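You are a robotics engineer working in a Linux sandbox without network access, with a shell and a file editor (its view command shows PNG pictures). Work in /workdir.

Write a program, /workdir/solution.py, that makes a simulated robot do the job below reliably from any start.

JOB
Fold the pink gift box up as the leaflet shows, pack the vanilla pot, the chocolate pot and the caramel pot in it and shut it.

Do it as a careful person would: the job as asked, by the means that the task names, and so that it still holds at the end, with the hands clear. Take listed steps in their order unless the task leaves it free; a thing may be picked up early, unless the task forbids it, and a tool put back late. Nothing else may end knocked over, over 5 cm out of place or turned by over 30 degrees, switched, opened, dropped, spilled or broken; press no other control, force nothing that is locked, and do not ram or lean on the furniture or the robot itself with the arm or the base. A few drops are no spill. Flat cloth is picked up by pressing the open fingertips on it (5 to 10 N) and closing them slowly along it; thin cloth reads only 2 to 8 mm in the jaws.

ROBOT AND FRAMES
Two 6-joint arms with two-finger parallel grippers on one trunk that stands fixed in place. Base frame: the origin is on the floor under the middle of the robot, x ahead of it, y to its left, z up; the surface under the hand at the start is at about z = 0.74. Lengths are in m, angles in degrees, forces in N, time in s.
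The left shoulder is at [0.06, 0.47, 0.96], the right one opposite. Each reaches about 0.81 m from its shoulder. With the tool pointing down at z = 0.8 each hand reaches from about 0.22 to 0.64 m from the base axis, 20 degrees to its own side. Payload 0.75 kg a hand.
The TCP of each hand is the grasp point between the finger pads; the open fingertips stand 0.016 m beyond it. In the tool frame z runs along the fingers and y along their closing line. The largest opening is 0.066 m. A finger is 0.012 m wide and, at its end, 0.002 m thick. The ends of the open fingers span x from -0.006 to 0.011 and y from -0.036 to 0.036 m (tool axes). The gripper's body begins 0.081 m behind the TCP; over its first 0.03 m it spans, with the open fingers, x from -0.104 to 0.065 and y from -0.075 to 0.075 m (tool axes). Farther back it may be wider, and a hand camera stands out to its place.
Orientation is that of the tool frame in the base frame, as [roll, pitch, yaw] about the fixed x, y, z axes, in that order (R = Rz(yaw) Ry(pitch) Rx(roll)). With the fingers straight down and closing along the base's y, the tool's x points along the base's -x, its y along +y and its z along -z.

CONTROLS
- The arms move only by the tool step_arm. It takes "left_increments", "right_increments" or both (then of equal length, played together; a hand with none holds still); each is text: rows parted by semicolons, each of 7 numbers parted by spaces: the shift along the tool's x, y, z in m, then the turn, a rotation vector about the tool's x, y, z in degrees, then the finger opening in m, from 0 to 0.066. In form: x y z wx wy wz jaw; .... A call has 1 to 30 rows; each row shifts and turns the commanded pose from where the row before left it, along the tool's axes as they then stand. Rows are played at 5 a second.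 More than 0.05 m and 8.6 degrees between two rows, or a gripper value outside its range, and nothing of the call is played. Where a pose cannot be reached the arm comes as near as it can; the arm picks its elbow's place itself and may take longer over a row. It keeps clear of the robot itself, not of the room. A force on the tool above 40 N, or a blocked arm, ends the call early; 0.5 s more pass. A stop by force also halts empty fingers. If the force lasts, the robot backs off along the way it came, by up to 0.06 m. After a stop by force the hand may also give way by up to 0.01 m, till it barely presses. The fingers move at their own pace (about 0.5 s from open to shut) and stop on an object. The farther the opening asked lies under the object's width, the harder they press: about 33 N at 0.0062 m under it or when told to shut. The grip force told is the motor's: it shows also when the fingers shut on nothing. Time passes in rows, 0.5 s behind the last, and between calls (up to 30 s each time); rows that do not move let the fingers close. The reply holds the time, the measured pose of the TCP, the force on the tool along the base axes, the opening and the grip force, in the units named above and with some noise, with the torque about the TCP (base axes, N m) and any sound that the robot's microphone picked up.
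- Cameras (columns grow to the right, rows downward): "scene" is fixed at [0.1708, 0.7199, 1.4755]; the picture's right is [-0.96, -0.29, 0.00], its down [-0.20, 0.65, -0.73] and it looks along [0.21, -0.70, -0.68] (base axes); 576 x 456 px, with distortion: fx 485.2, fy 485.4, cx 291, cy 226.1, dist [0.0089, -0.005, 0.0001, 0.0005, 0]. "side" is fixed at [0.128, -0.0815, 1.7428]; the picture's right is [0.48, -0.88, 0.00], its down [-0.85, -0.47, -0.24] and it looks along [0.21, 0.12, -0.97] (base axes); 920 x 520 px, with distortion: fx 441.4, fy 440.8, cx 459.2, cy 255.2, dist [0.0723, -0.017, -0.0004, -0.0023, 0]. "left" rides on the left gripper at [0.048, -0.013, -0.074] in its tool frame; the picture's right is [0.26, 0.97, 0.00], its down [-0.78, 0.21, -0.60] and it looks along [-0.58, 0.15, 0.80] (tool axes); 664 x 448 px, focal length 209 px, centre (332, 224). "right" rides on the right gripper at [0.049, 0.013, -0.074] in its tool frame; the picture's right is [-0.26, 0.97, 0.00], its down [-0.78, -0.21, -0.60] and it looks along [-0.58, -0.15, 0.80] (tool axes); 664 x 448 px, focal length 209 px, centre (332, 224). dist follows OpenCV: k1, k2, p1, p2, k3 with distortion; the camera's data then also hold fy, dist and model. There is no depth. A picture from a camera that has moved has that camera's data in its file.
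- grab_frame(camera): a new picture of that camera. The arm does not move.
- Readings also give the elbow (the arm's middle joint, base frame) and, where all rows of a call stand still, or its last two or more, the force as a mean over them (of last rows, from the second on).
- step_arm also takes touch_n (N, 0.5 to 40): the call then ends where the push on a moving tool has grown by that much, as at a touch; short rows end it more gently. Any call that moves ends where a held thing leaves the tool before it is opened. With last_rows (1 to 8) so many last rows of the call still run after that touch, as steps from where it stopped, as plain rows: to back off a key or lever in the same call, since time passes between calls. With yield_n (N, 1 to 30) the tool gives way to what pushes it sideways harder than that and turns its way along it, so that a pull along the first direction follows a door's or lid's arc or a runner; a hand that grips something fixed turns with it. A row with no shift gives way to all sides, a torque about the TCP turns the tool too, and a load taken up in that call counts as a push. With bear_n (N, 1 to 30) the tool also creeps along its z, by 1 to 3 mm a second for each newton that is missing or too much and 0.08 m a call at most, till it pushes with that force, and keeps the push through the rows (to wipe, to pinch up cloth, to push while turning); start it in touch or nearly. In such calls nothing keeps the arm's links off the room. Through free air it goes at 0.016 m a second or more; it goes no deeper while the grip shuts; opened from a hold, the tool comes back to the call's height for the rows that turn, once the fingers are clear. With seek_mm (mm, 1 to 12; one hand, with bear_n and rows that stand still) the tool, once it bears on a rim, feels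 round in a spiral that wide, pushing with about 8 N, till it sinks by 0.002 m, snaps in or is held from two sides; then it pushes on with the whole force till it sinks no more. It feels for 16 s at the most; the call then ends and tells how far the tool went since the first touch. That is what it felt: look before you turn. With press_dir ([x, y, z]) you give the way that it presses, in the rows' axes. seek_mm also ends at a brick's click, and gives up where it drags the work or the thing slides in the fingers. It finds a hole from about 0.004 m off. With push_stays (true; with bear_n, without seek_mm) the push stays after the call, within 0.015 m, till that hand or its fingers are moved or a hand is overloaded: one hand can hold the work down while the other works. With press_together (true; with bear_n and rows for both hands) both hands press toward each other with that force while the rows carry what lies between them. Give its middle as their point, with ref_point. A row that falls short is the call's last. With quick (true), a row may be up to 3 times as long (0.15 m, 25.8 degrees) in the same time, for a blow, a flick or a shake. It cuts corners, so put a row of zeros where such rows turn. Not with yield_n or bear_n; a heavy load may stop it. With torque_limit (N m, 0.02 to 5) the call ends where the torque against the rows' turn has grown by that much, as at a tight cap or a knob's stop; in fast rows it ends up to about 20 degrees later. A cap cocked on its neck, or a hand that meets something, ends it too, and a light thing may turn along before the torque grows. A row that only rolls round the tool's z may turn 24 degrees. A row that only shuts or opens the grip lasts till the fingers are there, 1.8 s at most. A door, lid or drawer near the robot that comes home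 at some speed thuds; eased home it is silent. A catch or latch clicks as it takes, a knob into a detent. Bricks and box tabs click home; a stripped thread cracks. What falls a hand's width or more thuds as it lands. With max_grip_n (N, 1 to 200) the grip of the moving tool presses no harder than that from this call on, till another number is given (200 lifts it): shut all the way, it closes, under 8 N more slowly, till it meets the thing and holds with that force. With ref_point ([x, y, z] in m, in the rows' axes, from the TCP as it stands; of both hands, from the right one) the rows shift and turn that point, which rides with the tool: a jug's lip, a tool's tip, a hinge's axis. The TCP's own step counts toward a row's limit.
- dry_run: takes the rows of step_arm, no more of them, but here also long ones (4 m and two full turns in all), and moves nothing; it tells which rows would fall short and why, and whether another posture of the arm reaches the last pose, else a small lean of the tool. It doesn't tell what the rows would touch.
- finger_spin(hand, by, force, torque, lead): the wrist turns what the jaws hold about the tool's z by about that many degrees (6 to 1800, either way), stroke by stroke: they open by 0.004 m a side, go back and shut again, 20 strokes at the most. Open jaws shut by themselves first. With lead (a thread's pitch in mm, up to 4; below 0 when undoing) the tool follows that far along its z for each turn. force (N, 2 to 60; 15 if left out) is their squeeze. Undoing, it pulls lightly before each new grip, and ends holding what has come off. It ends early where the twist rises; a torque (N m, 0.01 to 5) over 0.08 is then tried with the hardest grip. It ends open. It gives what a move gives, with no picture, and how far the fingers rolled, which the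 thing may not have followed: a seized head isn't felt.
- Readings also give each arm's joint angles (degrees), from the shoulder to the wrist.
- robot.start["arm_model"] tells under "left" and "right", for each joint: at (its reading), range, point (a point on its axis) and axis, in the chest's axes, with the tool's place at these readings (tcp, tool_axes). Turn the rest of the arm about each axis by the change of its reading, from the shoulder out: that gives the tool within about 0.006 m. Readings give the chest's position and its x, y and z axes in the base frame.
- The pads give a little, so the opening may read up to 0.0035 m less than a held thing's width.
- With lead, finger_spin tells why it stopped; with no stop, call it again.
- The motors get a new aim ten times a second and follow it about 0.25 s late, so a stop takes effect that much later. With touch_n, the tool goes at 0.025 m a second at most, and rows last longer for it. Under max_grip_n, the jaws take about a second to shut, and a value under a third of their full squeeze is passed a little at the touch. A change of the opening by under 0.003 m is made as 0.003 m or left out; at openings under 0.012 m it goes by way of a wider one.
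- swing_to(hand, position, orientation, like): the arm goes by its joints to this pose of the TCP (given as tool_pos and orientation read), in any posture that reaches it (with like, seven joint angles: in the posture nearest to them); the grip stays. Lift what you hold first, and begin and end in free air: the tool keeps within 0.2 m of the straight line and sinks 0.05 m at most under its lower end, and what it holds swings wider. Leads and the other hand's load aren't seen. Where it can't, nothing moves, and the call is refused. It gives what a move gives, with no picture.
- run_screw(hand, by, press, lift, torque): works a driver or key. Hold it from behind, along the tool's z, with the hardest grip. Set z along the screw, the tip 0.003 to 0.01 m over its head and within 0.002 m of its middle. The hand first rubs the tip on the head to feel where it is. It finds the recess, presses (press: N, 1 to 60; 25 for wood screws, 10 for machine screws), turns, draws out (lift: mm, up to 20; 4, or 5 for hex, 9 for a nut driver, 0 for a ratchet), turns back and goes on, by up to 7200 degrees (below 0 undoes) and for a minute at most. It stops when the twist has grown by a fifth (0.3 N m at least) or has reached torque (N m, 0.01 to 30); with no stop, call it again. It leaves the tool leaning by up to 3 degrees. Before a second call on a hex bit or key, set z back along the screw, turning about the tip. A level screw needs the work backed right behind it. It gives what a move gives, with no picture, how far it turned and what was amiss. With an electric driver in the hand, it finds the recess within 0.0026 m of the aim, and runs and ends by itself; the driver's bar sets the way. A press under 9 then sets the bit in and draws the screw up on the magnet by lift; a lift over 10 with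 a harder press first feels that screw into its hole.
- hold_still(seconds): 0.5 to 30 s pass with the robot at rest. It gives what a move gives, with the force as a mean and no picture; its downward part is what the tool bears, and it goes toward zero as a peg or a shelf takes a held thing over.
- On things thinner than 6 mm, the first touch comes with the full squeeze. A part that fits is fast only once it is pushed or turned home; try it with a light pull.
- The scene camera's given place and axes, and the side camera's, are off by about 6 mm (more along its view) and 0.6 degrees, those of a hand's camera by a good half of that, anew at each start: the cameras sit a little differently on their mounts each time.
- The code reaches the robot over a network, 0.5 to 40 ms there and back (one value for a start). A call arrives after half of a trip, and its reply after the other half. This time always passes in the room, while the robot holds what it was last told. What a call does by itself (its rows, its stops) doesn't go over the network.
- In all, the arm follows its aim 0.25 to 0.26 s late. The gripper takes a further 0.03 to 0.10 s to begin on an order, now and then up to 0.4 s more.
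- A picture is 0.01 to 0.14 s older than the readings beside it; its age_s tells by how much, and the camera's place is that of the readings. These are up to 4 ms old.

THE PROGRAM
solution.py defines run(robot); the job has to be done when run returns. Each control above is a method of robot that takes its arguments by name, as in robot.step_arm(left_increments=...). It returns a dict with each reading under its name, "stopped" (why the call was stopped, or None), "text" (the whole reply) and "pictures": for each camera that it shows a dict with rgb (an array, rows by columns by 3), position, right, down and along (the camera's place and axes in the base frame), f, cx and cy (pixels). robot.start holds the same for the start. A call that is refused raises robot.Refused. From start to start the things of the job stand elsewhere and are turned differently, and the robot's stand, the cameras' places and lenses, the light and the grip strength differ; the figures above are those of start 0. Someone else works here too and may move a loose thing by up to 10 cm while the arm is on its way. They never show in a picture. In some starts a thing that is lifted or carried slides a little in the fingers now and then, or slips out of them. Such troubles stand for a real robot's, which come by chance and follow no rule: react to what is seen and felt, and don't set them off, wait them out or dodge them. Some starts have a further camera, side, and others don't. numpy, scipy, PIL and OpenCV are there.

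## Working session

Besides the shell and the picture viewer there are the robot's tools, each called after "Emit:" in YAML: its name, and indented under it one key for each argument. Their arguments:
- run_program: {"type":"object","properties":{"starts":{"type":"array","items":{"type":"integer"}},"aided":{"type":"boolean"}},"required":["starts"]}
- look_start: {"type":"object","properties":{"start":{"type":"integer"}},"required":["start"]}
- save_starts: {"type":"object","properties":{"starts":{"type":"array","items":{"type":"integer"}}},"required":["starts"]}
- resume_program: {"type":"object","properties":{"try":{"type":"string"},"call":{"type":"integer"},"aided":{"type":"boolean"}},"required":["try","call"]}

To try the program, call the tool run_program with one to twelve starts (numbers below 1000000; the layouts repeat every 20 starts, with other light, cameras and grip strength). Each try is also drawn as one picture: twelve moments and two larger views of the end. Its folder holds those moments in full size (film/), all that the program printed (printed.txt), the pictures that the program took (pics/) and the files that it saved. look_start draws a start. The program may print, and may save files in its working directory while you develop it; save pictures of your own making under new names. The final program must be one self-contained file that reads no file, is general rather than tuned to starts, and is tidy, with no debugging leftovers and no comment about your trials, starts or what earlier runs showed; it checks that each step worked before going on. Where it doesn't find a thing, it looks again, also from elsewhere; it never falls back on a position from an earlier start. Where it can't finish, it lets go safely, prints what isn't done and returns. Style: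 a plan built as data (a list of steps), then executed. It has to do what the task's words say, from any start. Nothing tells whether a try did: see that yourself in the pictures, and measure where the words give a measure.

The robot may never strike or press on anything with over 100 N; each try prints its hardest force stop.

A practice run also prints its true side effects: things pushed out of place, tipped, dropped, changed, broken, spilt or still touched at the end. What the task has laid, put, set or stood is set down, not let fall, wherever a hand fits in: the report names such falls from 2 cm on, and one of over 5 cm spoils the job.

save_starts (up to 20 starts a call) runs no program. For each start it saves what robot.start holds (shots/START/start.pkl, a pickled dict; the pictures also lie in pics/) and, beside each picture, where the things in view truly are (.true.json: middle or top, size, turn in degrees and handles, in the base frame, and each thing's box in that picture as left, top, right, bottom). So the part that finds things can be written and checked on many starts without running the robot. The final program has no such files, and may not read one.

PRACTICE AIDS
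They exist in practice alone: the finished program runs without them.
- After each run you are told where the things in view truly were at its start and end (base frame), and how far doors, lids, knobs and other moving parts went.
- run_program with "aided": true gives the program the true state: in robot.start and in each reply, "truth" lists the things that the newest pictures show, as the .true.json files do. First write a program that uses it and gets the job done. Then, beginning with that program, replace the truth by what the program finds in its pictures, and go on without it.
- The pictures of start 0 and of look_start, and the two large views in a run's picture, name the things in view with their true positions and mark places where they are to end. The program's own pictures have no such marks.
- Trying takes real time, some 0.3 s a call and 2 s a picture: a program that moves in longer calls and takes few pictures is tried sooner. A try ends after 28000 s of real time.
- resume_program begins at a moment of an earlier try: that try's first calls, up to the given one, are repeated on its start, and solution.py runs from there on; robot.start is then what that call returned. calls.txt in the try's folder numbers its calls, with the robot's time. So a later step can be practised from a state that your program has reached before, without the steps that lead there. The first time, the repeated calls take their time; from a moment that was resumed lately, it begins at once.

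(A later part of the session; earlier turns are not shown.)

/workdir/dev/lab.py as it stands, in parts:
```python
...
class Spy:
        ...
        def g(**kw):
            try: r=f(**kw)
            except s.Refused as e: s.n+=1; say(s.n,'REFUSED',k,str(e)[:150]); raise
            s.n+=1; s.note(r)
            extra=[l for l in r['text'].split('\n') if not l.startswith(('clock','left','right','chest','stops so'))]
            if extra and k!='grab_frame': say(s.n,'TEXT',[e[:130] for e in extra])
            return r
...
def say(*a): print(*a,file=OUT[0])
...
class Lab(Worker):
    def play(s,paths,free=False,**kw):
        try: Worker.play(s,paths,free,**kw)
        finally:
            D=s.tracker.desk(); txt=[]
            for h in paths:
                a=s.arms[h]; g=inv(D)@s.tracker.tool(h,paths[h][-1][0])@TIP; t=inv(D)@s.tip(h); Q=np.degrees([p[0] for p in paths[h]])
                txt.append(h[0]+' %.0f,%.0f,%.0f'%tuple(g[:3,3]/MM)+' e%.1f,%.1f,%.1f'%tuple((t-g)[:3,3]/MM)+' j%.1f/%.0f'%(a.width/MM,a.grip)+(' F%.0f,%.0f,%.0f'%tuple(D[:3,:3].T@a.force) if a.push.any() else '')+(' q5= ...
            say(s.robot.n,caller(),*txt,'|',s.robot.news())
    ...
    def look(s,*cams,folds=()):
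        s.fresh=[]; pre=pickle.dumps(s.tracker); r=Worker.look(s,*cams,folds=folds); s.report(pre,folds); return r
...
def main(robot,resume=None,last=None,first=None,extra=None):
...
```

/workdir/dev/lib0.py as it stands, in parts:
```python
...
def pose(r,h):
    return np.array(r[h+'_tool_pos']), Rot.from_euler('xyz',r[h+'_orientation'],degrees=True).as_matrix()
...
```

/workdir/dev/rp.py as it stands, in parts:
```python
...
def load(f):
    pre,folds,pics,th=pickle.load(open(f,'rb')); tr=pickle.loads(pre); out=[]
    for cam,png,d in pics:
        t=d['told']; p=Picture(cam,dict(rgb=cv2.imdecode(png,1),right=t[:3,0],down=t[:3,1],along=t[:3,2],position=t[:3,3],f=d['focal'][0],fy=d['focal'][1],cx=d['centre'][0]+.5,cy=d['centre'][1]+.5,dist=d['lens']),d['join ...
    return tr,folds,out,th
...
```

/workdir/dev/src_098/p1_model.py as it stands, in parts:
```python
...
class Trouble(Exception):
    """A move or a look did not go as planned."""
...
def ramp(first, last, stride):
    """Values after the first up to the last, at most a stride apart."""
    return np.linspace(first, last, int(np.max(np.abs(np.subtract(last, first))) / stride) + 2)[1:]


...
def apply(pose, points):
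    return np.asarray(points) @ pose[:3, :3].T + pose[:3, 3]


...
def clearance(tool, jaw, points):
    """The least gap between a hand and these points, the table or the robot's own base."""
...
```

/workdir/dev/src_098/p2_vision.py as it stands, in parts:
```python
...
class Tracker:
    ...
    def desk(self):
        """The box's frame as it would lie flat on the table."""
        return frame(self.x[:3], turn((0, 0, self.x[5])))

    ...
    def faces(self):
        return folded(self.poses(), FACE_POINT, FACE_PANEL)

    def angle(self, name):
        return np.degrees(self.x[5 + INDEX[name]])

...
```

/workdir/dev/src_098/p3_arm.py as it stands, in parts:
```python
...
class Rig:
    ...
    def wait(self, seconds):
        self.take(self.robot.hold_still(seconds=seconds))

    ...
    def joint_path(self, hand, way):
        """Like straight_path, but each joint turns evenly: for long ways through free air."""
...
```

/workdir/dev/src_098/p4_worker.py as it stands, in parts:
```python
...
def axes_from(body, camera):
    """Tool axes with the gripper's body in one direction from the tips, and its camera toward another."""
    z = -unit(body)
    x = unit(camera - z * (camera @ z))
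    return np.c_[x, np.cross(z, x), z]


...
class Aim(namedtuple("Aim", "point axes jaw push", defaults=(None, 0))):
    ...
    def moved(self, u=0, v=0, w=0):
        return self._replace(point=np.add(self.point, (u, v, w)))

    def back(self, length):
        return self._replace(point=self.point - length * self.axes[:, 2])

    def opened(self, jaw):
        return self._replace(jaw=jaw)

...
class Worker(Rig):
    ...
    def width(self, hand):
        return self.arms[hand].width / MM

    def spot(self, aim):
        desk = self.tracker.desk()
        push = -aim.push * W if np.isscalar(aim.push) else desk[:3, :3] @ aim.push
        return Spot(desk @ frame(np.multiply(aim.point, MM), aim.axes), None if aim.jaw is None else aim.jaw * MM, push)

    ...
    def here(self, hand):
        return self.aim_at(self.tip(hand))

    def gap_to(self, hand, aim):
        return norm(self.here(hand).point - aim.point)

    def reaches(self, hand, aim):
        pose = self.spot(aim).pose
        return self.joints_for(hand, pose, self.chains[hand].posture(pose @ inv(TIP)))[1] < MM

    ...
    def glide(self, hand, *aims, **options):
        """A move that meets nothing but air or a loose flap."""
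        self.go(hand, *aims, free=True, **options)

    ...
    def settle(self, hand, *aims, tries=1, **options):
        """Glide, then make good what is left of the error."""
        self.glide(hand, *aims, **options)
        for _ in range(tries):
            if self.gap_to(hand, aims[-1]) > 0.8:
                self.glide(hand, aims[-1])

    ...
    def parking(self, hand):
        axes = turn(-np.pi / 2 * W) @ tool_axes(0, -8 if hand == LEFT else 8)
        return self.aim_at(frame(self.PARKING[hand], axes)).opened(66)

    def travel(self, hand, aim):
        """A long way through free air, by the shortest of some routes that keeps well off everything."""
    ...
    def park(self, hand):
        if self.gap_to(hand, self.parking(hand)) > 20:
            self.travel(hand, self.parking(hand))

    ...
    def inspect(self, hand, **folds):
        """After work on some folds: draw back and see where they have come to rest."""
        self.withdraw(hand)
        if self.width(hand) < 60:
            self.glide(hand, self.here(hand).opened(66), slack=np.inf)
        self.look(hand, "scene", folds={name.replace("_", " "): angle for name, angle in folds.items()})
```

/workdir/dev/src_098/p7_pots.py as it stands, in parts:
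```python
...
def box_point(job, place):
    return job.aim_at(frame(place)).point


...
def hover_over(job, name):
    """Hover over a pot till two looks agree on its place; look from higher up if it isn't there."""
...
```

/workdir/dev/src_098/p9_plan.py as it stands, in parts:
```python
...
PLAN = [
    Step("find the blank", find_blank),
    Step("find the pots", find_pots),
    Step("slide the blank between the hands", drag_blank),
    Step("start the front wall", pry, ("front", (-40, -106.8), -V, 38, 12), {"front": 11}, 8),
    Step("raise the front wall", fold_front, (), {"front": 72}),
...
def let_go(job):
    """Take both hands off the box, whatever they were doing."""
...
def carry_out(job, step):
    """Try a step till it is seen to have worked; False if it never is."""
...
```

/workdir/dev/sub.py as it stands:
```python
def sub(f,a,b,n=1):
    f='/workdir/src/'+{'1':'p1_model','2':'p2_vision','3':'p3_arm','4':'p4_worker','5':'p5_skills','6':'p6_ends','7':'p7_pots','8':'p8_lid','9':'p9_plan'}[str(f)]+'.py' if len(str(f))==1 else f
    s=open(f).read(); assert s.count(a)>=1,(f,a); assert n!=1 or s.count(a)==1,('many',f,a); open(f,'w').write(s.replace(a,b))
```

View /workdir/dev/t.png

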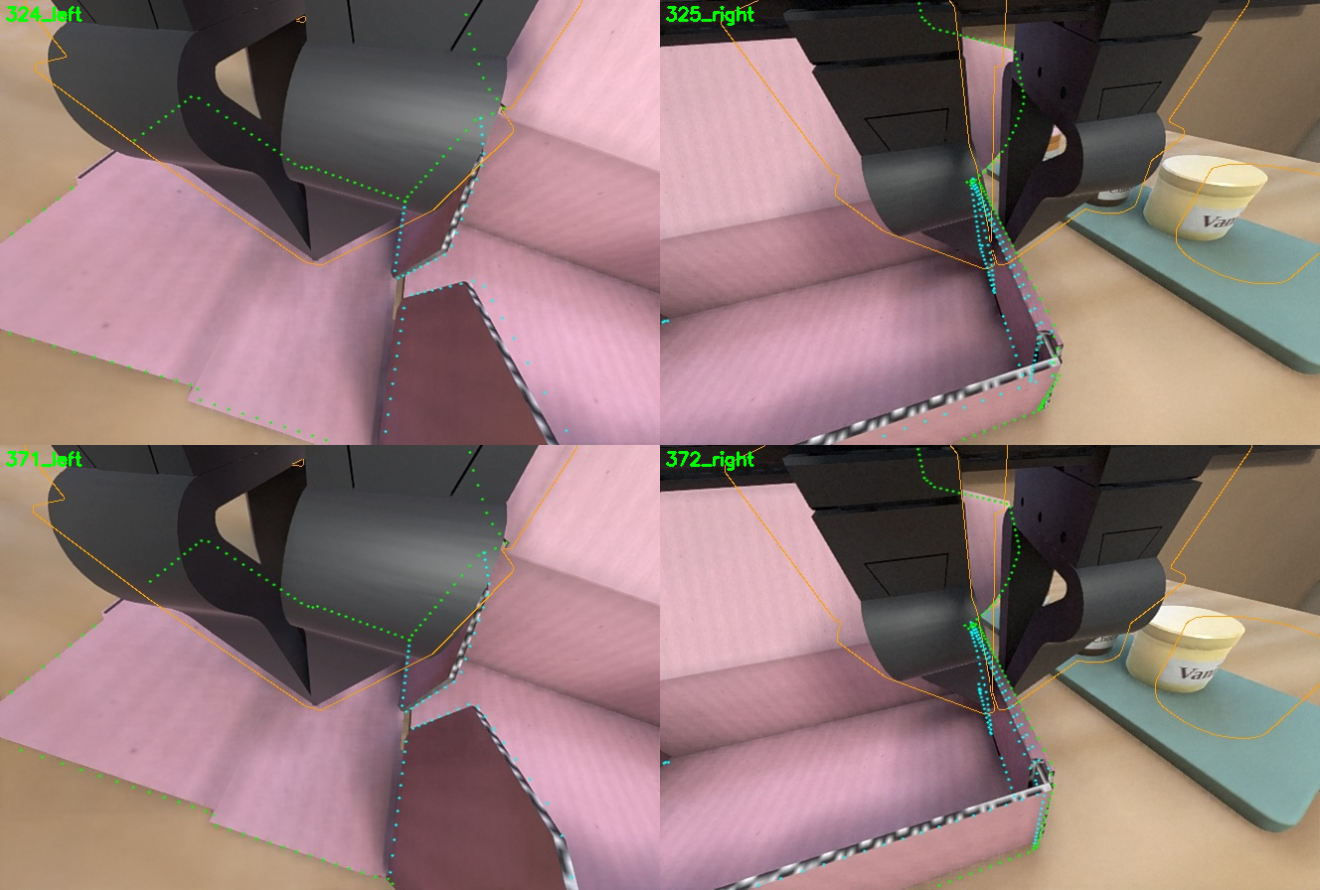

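```bash
cd /workdir && for d in runs/09[4-8]_*; do [ -f $d/out.txt ] && awk -v d=$(basename $d) '/left the tool/{s=$1} /press_strip:1(12|13|11) /{ if(s && $0~/j5[0-9]/){print d,s,substr($0,1,100); s=""}}' $d/out.txt; done; sed -n '316,329p' runs/098_start43/calls.txt | cut -c1-260; ls runs/098_start43/film
```

```text
094_start11 >> 284 press_strip:113 r 100,11,47 e-0.1,-0.6,-2.6 j57.8/3 F-8,1,10 | ri=92 rt=88
094_start12 >> 276 press_strip:113 r 100,11,47 e1.6,0.5,-3.2 j59.3/3 F2,-1,11 | ri=92 rt=89
094_start12 >> 356 press_strip:113 l -100,11,47 e-0.5,-0.8,-3.6 j59.3/3 F4,2,9 | li=98 lt=83
094_start15 >> 308 press_strip:113 l -100,11,47 e-0.5,-0.5,-1.8 j57.8/2 F6,2,8 | li=103 lt=77
094_start16 >> 332 press_strip:113 l -100,11,47 e-1.9,1.1,-2.3 j57.9/2 F5,2,8 | li=105 lt=75
094_start17 >> 326 press_strip:113 l -100,11,47 e-2.0,-1.3,-2.3 j59.4/3 F3,1,9 | li=100 lt=80
094_start18 >> 325 press_strip:113 l -100,11,47 e-1.5,-0.9,-2.4 j58.0/3 F4,0,8 | li=112 lt=68
094_start8 >> 309 press_strip:113 l -100,11,47 e-0.2,-0.9,-2.0 j57.6/2 F3,1,9 | li=102 lt=78
094_start9 >> 310 press_strip:113 l -100,11,47 e-2.8,-0.9,-1.5 j57.6/3 F4,2,10 | li=108 lt=73
096_start22 256 263 press_strip:112 r 99,11,55 e1.0,-0.1,-3.2 j57.2/1 F0,-2,-1 | box 352,65,744 -92 t2 rt=54
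096_start22 299 307 press_strip:112 l -99,11,55 e-4.8,3.0,-1.1 j58.1/4 F-0,-1,2 | box 356,69,745 -93 t2
096_start25 283 292 press_strip:112 l -99,11,55 e-2.1,0.9,-2.9 j58.3/0 F0,-3,0 | box 342,70,744 -92 t2
096_start32 246 255 press_strip:112 r 99,11,55 e1.2,0.2,-4.3 j57.0/0 F4,-2,0 | box 338,66,743 -93 t1
098_start35 289 301 press_strip:112 l -98,9,55 e-1.2,-3.3,-1.1 j58.4/0 F2,-2,0 | box 330,70,745 -91 t2
098_start37 320 330 press_strip:112 l -98,9,55 e-0.5,-1.1,-2.3 j58.4/1 F1,-1,0 | box 341,62,744 -94 t2 B=88
098_start40 263 275 press_strip:112 r 99,9,55 e0.8,0.5,-3.7 j56.4/0 F3,-2,1 | box 328,63,744 -93 t1
098_start41 283 293 press_strip:112 l -98,9,55 e-0.8,-0.6,-2.2 j57.0/0 F-1,-3,1 | box 346,68,744 -92 t1
098_start42 293 304 press_strip:112 l -98,9,55 e-0.9,-1.4,-2.9 j56.9/0 F-3,-4,1 | 
098_start43 315 327 press_strip:112 r 97,9,55 e7.1,9.0,-1.3 j56.9/1 F2,-1,1 | box 340,59,744 -91 t2
098_start45 288 299 press_strip:112 l -99,9,55 e-0.6,1.7,-0.4 j57.1/1 F1,-2,1 | box 335,68,745 -92 t2
316 709.8 s swing_to
317 710.6 s swing_to
318 712.4 s step_arm
319 714.1 s step_arm
320 720.9 s step_arm
321 721.6 s step_arm
322 723.0 s step_arm
323 724.7 s step_arm
324 724.8 s grab_frame
325 724.8 s grab_frame
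326 726.2 s step_arm
327 732.0 s step_arm
328 733.6 s step_arm
329 735.0 s step_arm
00_0s.png
01_42s.png
02_123s.png
03_199s.png
04_285s.png
05_406s.png
06_608s.png
07_692s.png
08_825s.png
09_964s.png
10_1189s.png
11_1247s.png
```

```bash
cd /workdir && cat dev/sub.py && cat > dev/ed3.py <<'EOF'
import sys; sys.path.insert(0,'/workdir/dev')
from sub import sub
sub(5,'''    width = job.width(LEFT)
    wider = min(width + 7, 66)
''','''    width = job.width(LEFT)
    wider, held = min(width + 7, 66), width > 47
''')
sub(5,'''    job.inspect(LEFT, **{name: max(angle / 2, 0)})
''','''    job.inspect(LEFT, **{name: roll / 2 if held else job.angle(name) + 4})
    if not held and job.angle(name) < roll / 2:
        raise Trouble("the flap has slipped out of the nip")
''')
sub(7,'''    if job.gap_to(RIGHT, grasp) > 4:
''','''    if job.here(RIGHT).point[2] > grasp.point[2] + 4:
''')
sub(4,'''self.go(hand, here.opened(jaw), here, here.back(10)''','''self.go(hand, here, here.opened(jaw), here, here.back(10)''')
sub(6,'''                   for swing in ramp(0, 84, 4)], aim(84, 58, 42))
''','''                   for swing in ramp(0, 84, 4)], aim(84, 58, 42))
    if job.gap_to(hand, aim(84, 58, 42)) > 9:
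        raise Trouble("the finger has not come up on the ridge")
''')
EOF
python3 dev/ed3.py && cat dev/rt.py && python3 - <<'EOF'
import pickle,numpy as np,glob
s=pickle.load(open(glob.glob('/workdir/shots/0/start.pkl')[0],'rb'))
print(s['arm_model']['right']['range'], s['arm_model']['right']['at'])
EOF
grep -nE "left the tool|Slip|pot" runs/096_start22/out.txt | sed -n 1,14p | cut -c1-200; grep -E " (van|cho|car) [0-9-]+,[0-9-]+,[0-9]+ t[4-9][0-9]" runs/096_start22/out.txt | cut -c1-170 | head
```

```text
def sub(f,a,b,n=1):
    f='/workdir/src/'+{'1':'p1_model','2':'p2_vision','3':'p3_arm','4':'p4_worker','5':'p5_skills','6':'p6_ends','7':'p7_pots','8':'p8_lid','9':'p9_plan'}[str(f)]+'.py' if len(str(f))==1 else f
    s=open(f).read(); assert s.count(a)>=1,(f,a); assert n!=1 or s.count(a)==1,('many',f,a); open(f,'w').write(s.replace(a,b))
from fk import *
import fk
def job_at(run,call):
    st=pickle.load(open(f'/workdir/runs/{run}/states.pkl','rb'))
    d,th,k=pickle.loads(st[call]); job=Fk.__new__(Fk); job.__dict__.update(d); return job,k
if __name__=='__main__':
    job,k=job_at(sys.argv[1],int(sys.argv[2]))
    op=Fk.play
    def play(s,paths,free=False,**kw):
        if 'lock_end' in caller() and LEFT in paths:
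            print(caller(),len(paths[LEFT]))
            F=s.tracker.faces()
            for q,j,f in paths[LEFT]:
                T=s.tracker.tool(LEFT,q); a=s.aim_at(T@TIP)
                gs=[clearance(T+np.eye(4)*0,j,F[FACE_PANEL==i]) for i in (2,3,4,INDEX['left wing'])]
                print(np.degrees(q).round(),a.point.round(),(a.axes[:,0]*10).round(),(np.array(gs)/MM).round())
        op(s,paths,free,**kw)
    Fk.play=play
    try: lock_end(job,RIGHT)
    except Trouble as e: print(e)
[[-175.0, 175.0], [-104.0, 70.0], [0.0, 0.0], [2.0, 178.0], [-175.0, 175.0], [-105.0, 126.0], [-175.0, 175.0]] [50.54, 8.58, 0.0, 76.47, -0.03, 95.81, 50.28]
3:== STEP 1 find the pots @ 5 50:29
4:6 look find_pots:37 r 127/128 err -4,-0,0.2 | 
5:pots cho -1,2,1 car -2,2,1 van -1,1,1
231:254 TEXT ['stopped in row 6 (right hand): the held thing left the tool; the commanded pose is now the measured one']
232:256 TEXT ['stopped (right hand): the held thing left the tool; the commanded pose is now the measured one']
275:298 TEXT ['stopped in row 6 (left hand): the held thing left the tool; the commanded pose is now the measured one']
276:299 TEXT ['stopped (left hand): the held thing left the tool; the commanded pose is now the measured one']
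292:== STEP 19 slide the box to the pots @ 314 13:53
293:== STEP 20 pack the vanilla pot @ 314 13:53
294:315 pack_pot:158 l -317,-62,161 e1.4,-0.9,-1.0 j65.9/0 | B=89 L=-40
297:318 look sight_pots:49 r 262/265 err 0,-2,-0.2 lt 92(86) | 
299:320 look sight_pots:49 r 276/288 err -1,-3,-0.4 lt 92(86) | 
300:321 grip_pot:97 r 277,-11,63 e0.6,-0.7,-0.7 j65.5/0 | 
301:322 grip_pot:98 r 277,-11,38 e0.4,-0.7,-1.5 j65.5/0 | 
347 carry_pot:111 r -2,1,98 e185.6,-0.6,0.8 j31.5/0 | cho 292,-189,774 t89
```

```bash
cd /workdir && cat > dev/top.py <<'EOF'
"""practice only: lay pots on their sides, to get pictures of toppled pots"""
import sys; sys.path.insert(0,'/workdir/dev')
from lab import *
def leaning(way,lean,side): return axes_from(cos(lean)*W+sin(lean)*way,side*way)
def room(job,name,aim):
    pts=np.vstack([job.tracker.faces()]+[p+POT_SKIN for n,p in job.tracker.pots.items() if n!=name])
    return all(clearance(job.spot(aim.moved(w=w)).pose@inv(TIP),66*MM,pts)>2*MM for w in(-10,40)) and all(job.reaches(RIGHT,aim.moved(w=w)) for w in(0,90))
def topple(job,name,rng,inbox=False):
    hover_over(job,name); c=box_point(job,job.tracker.pots[name])-21.5*W
    for _ in range(3000):
        side=rng.choice([-1,1]); l=rng.choice([30,40,50,60]); b=rng.choice([10,20,30,40]); 
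        if l+b<70 or l+b>90: continue
        h=rng.uniform(-50,50); way=np.array([cos(h),sin(h),0]); ax=leaning(way,l,side); g=Aim(c+10*ax[:,2],ax)
        if room(job,name,g): break
    else: raise Trouble('no grasp')
    for _ in range(3000):
        h=rng.uniform(0,360); a=np.array([cos(h),sin(h),0])
        p=np.array([rng.uniform(-60,70),rng.uniform(-20,20),0]) if inbox else box_point(job,[rng.uniform(.27,.52),rng.uniform(-.3,-.07),TABLE_Z])
        if min([norm((box_point(job,q)-p)[:2]) for n,q in job.tracker.pots.items() if n!=name])<68: continue
        ax=leaning(a,b,-side); d=Aim(p+(33 if inbox else 41)*W+10*ax[:,2],ax)
        if room(job,name,d): break
    else: raise Trouble('no drop')
    job.travel(RIGHT,g.back(70).opened(66)); job.settle(RIGHT,g); job.go(RIGHT,*[g.opened(j) for j in(58,30,30,30,30,30)],max_grip_n=25)
    job.go(RIGHT,g.moved(w=90)); job.play({RIGHT:job.joint_path(RIGHT,[job.spot(d.moved(w=90))])[0]},free=True); job.glide(RIGHT,d.moved(w=20),step=12); job.go(RIGHT,d,step=5)
    job.go(RIGHT,*[d.opened(66)]*5); job.go(RIGHT,d.moved(w=90)); job.wait(2)
    job.tracker.pots[name]=apply(job.tracker.desk(),(p+50*W)*MM)
    return job.tracker.desk()[:3,:3]@a
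def shots(job,name,a,tag):
    pics=[]; th={}
    for shift in ((0,0,0),(0,0,70),(-30,70,40),(60,20,70),(-60,0,100),(-200,0,60)):
        job.travel(RIGHT,job.parking(RIGHT).moved(*shift)); p=job.look(RIGHT); pics.append((cv2.imencode('.png',p.rgb)[1],{k:getattr(p,k) for k in('joints','jaws','told','focal','centre','lens')},pickle.dumps(job.tracker)))
    th=dict(job.robot.th); pickle.dump((name,a,pics,th),open(f'top_{tag}.pkl','wb'))
    t=th[name+' pot']; say('TOPPLED',name,np.round(np.array(t['centre'])*1000),t['yaw'],t['tilt'],'heading %.0f'%np.degrees(np.arctan2(a[1],a[0])))
    job.tracker.pots[name]=np.array(t['centre'])+.025*W
def collect(job):
    seed=int(abs(job.robot.start['right_tool_pos'][0])*1e5+job.robot.start['pictures']['right']['rgb'].sum()%1000); rng=np.random.default_rng(seed)
    for i in range(3): carry_out(job,PLAN[i])
    job.park(LEFT); job.park(RIGHT)
    pickle.dump(job.tracker.pots,open('homes.pkl','wb'))
    for k,name in enumerate(rng.permutation(list(BERTHS))):
        try: a=topple(job,str(name),rng); shots(job,str(name),a,k)
        except Trouble as e: say('TROUBLE',e); let_go(job)
EOF
cat > solution.py <<'EOF'
import sys; sys.path.insert(0,'/workdir/dev')
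import lab, top
def run(robot): lab.main(robot,extra=top.collect)
EOF
python3 -c "
import sys; sys.path.insert(0,'/workdir/dev'); import top"
```

```text
(no output)
```

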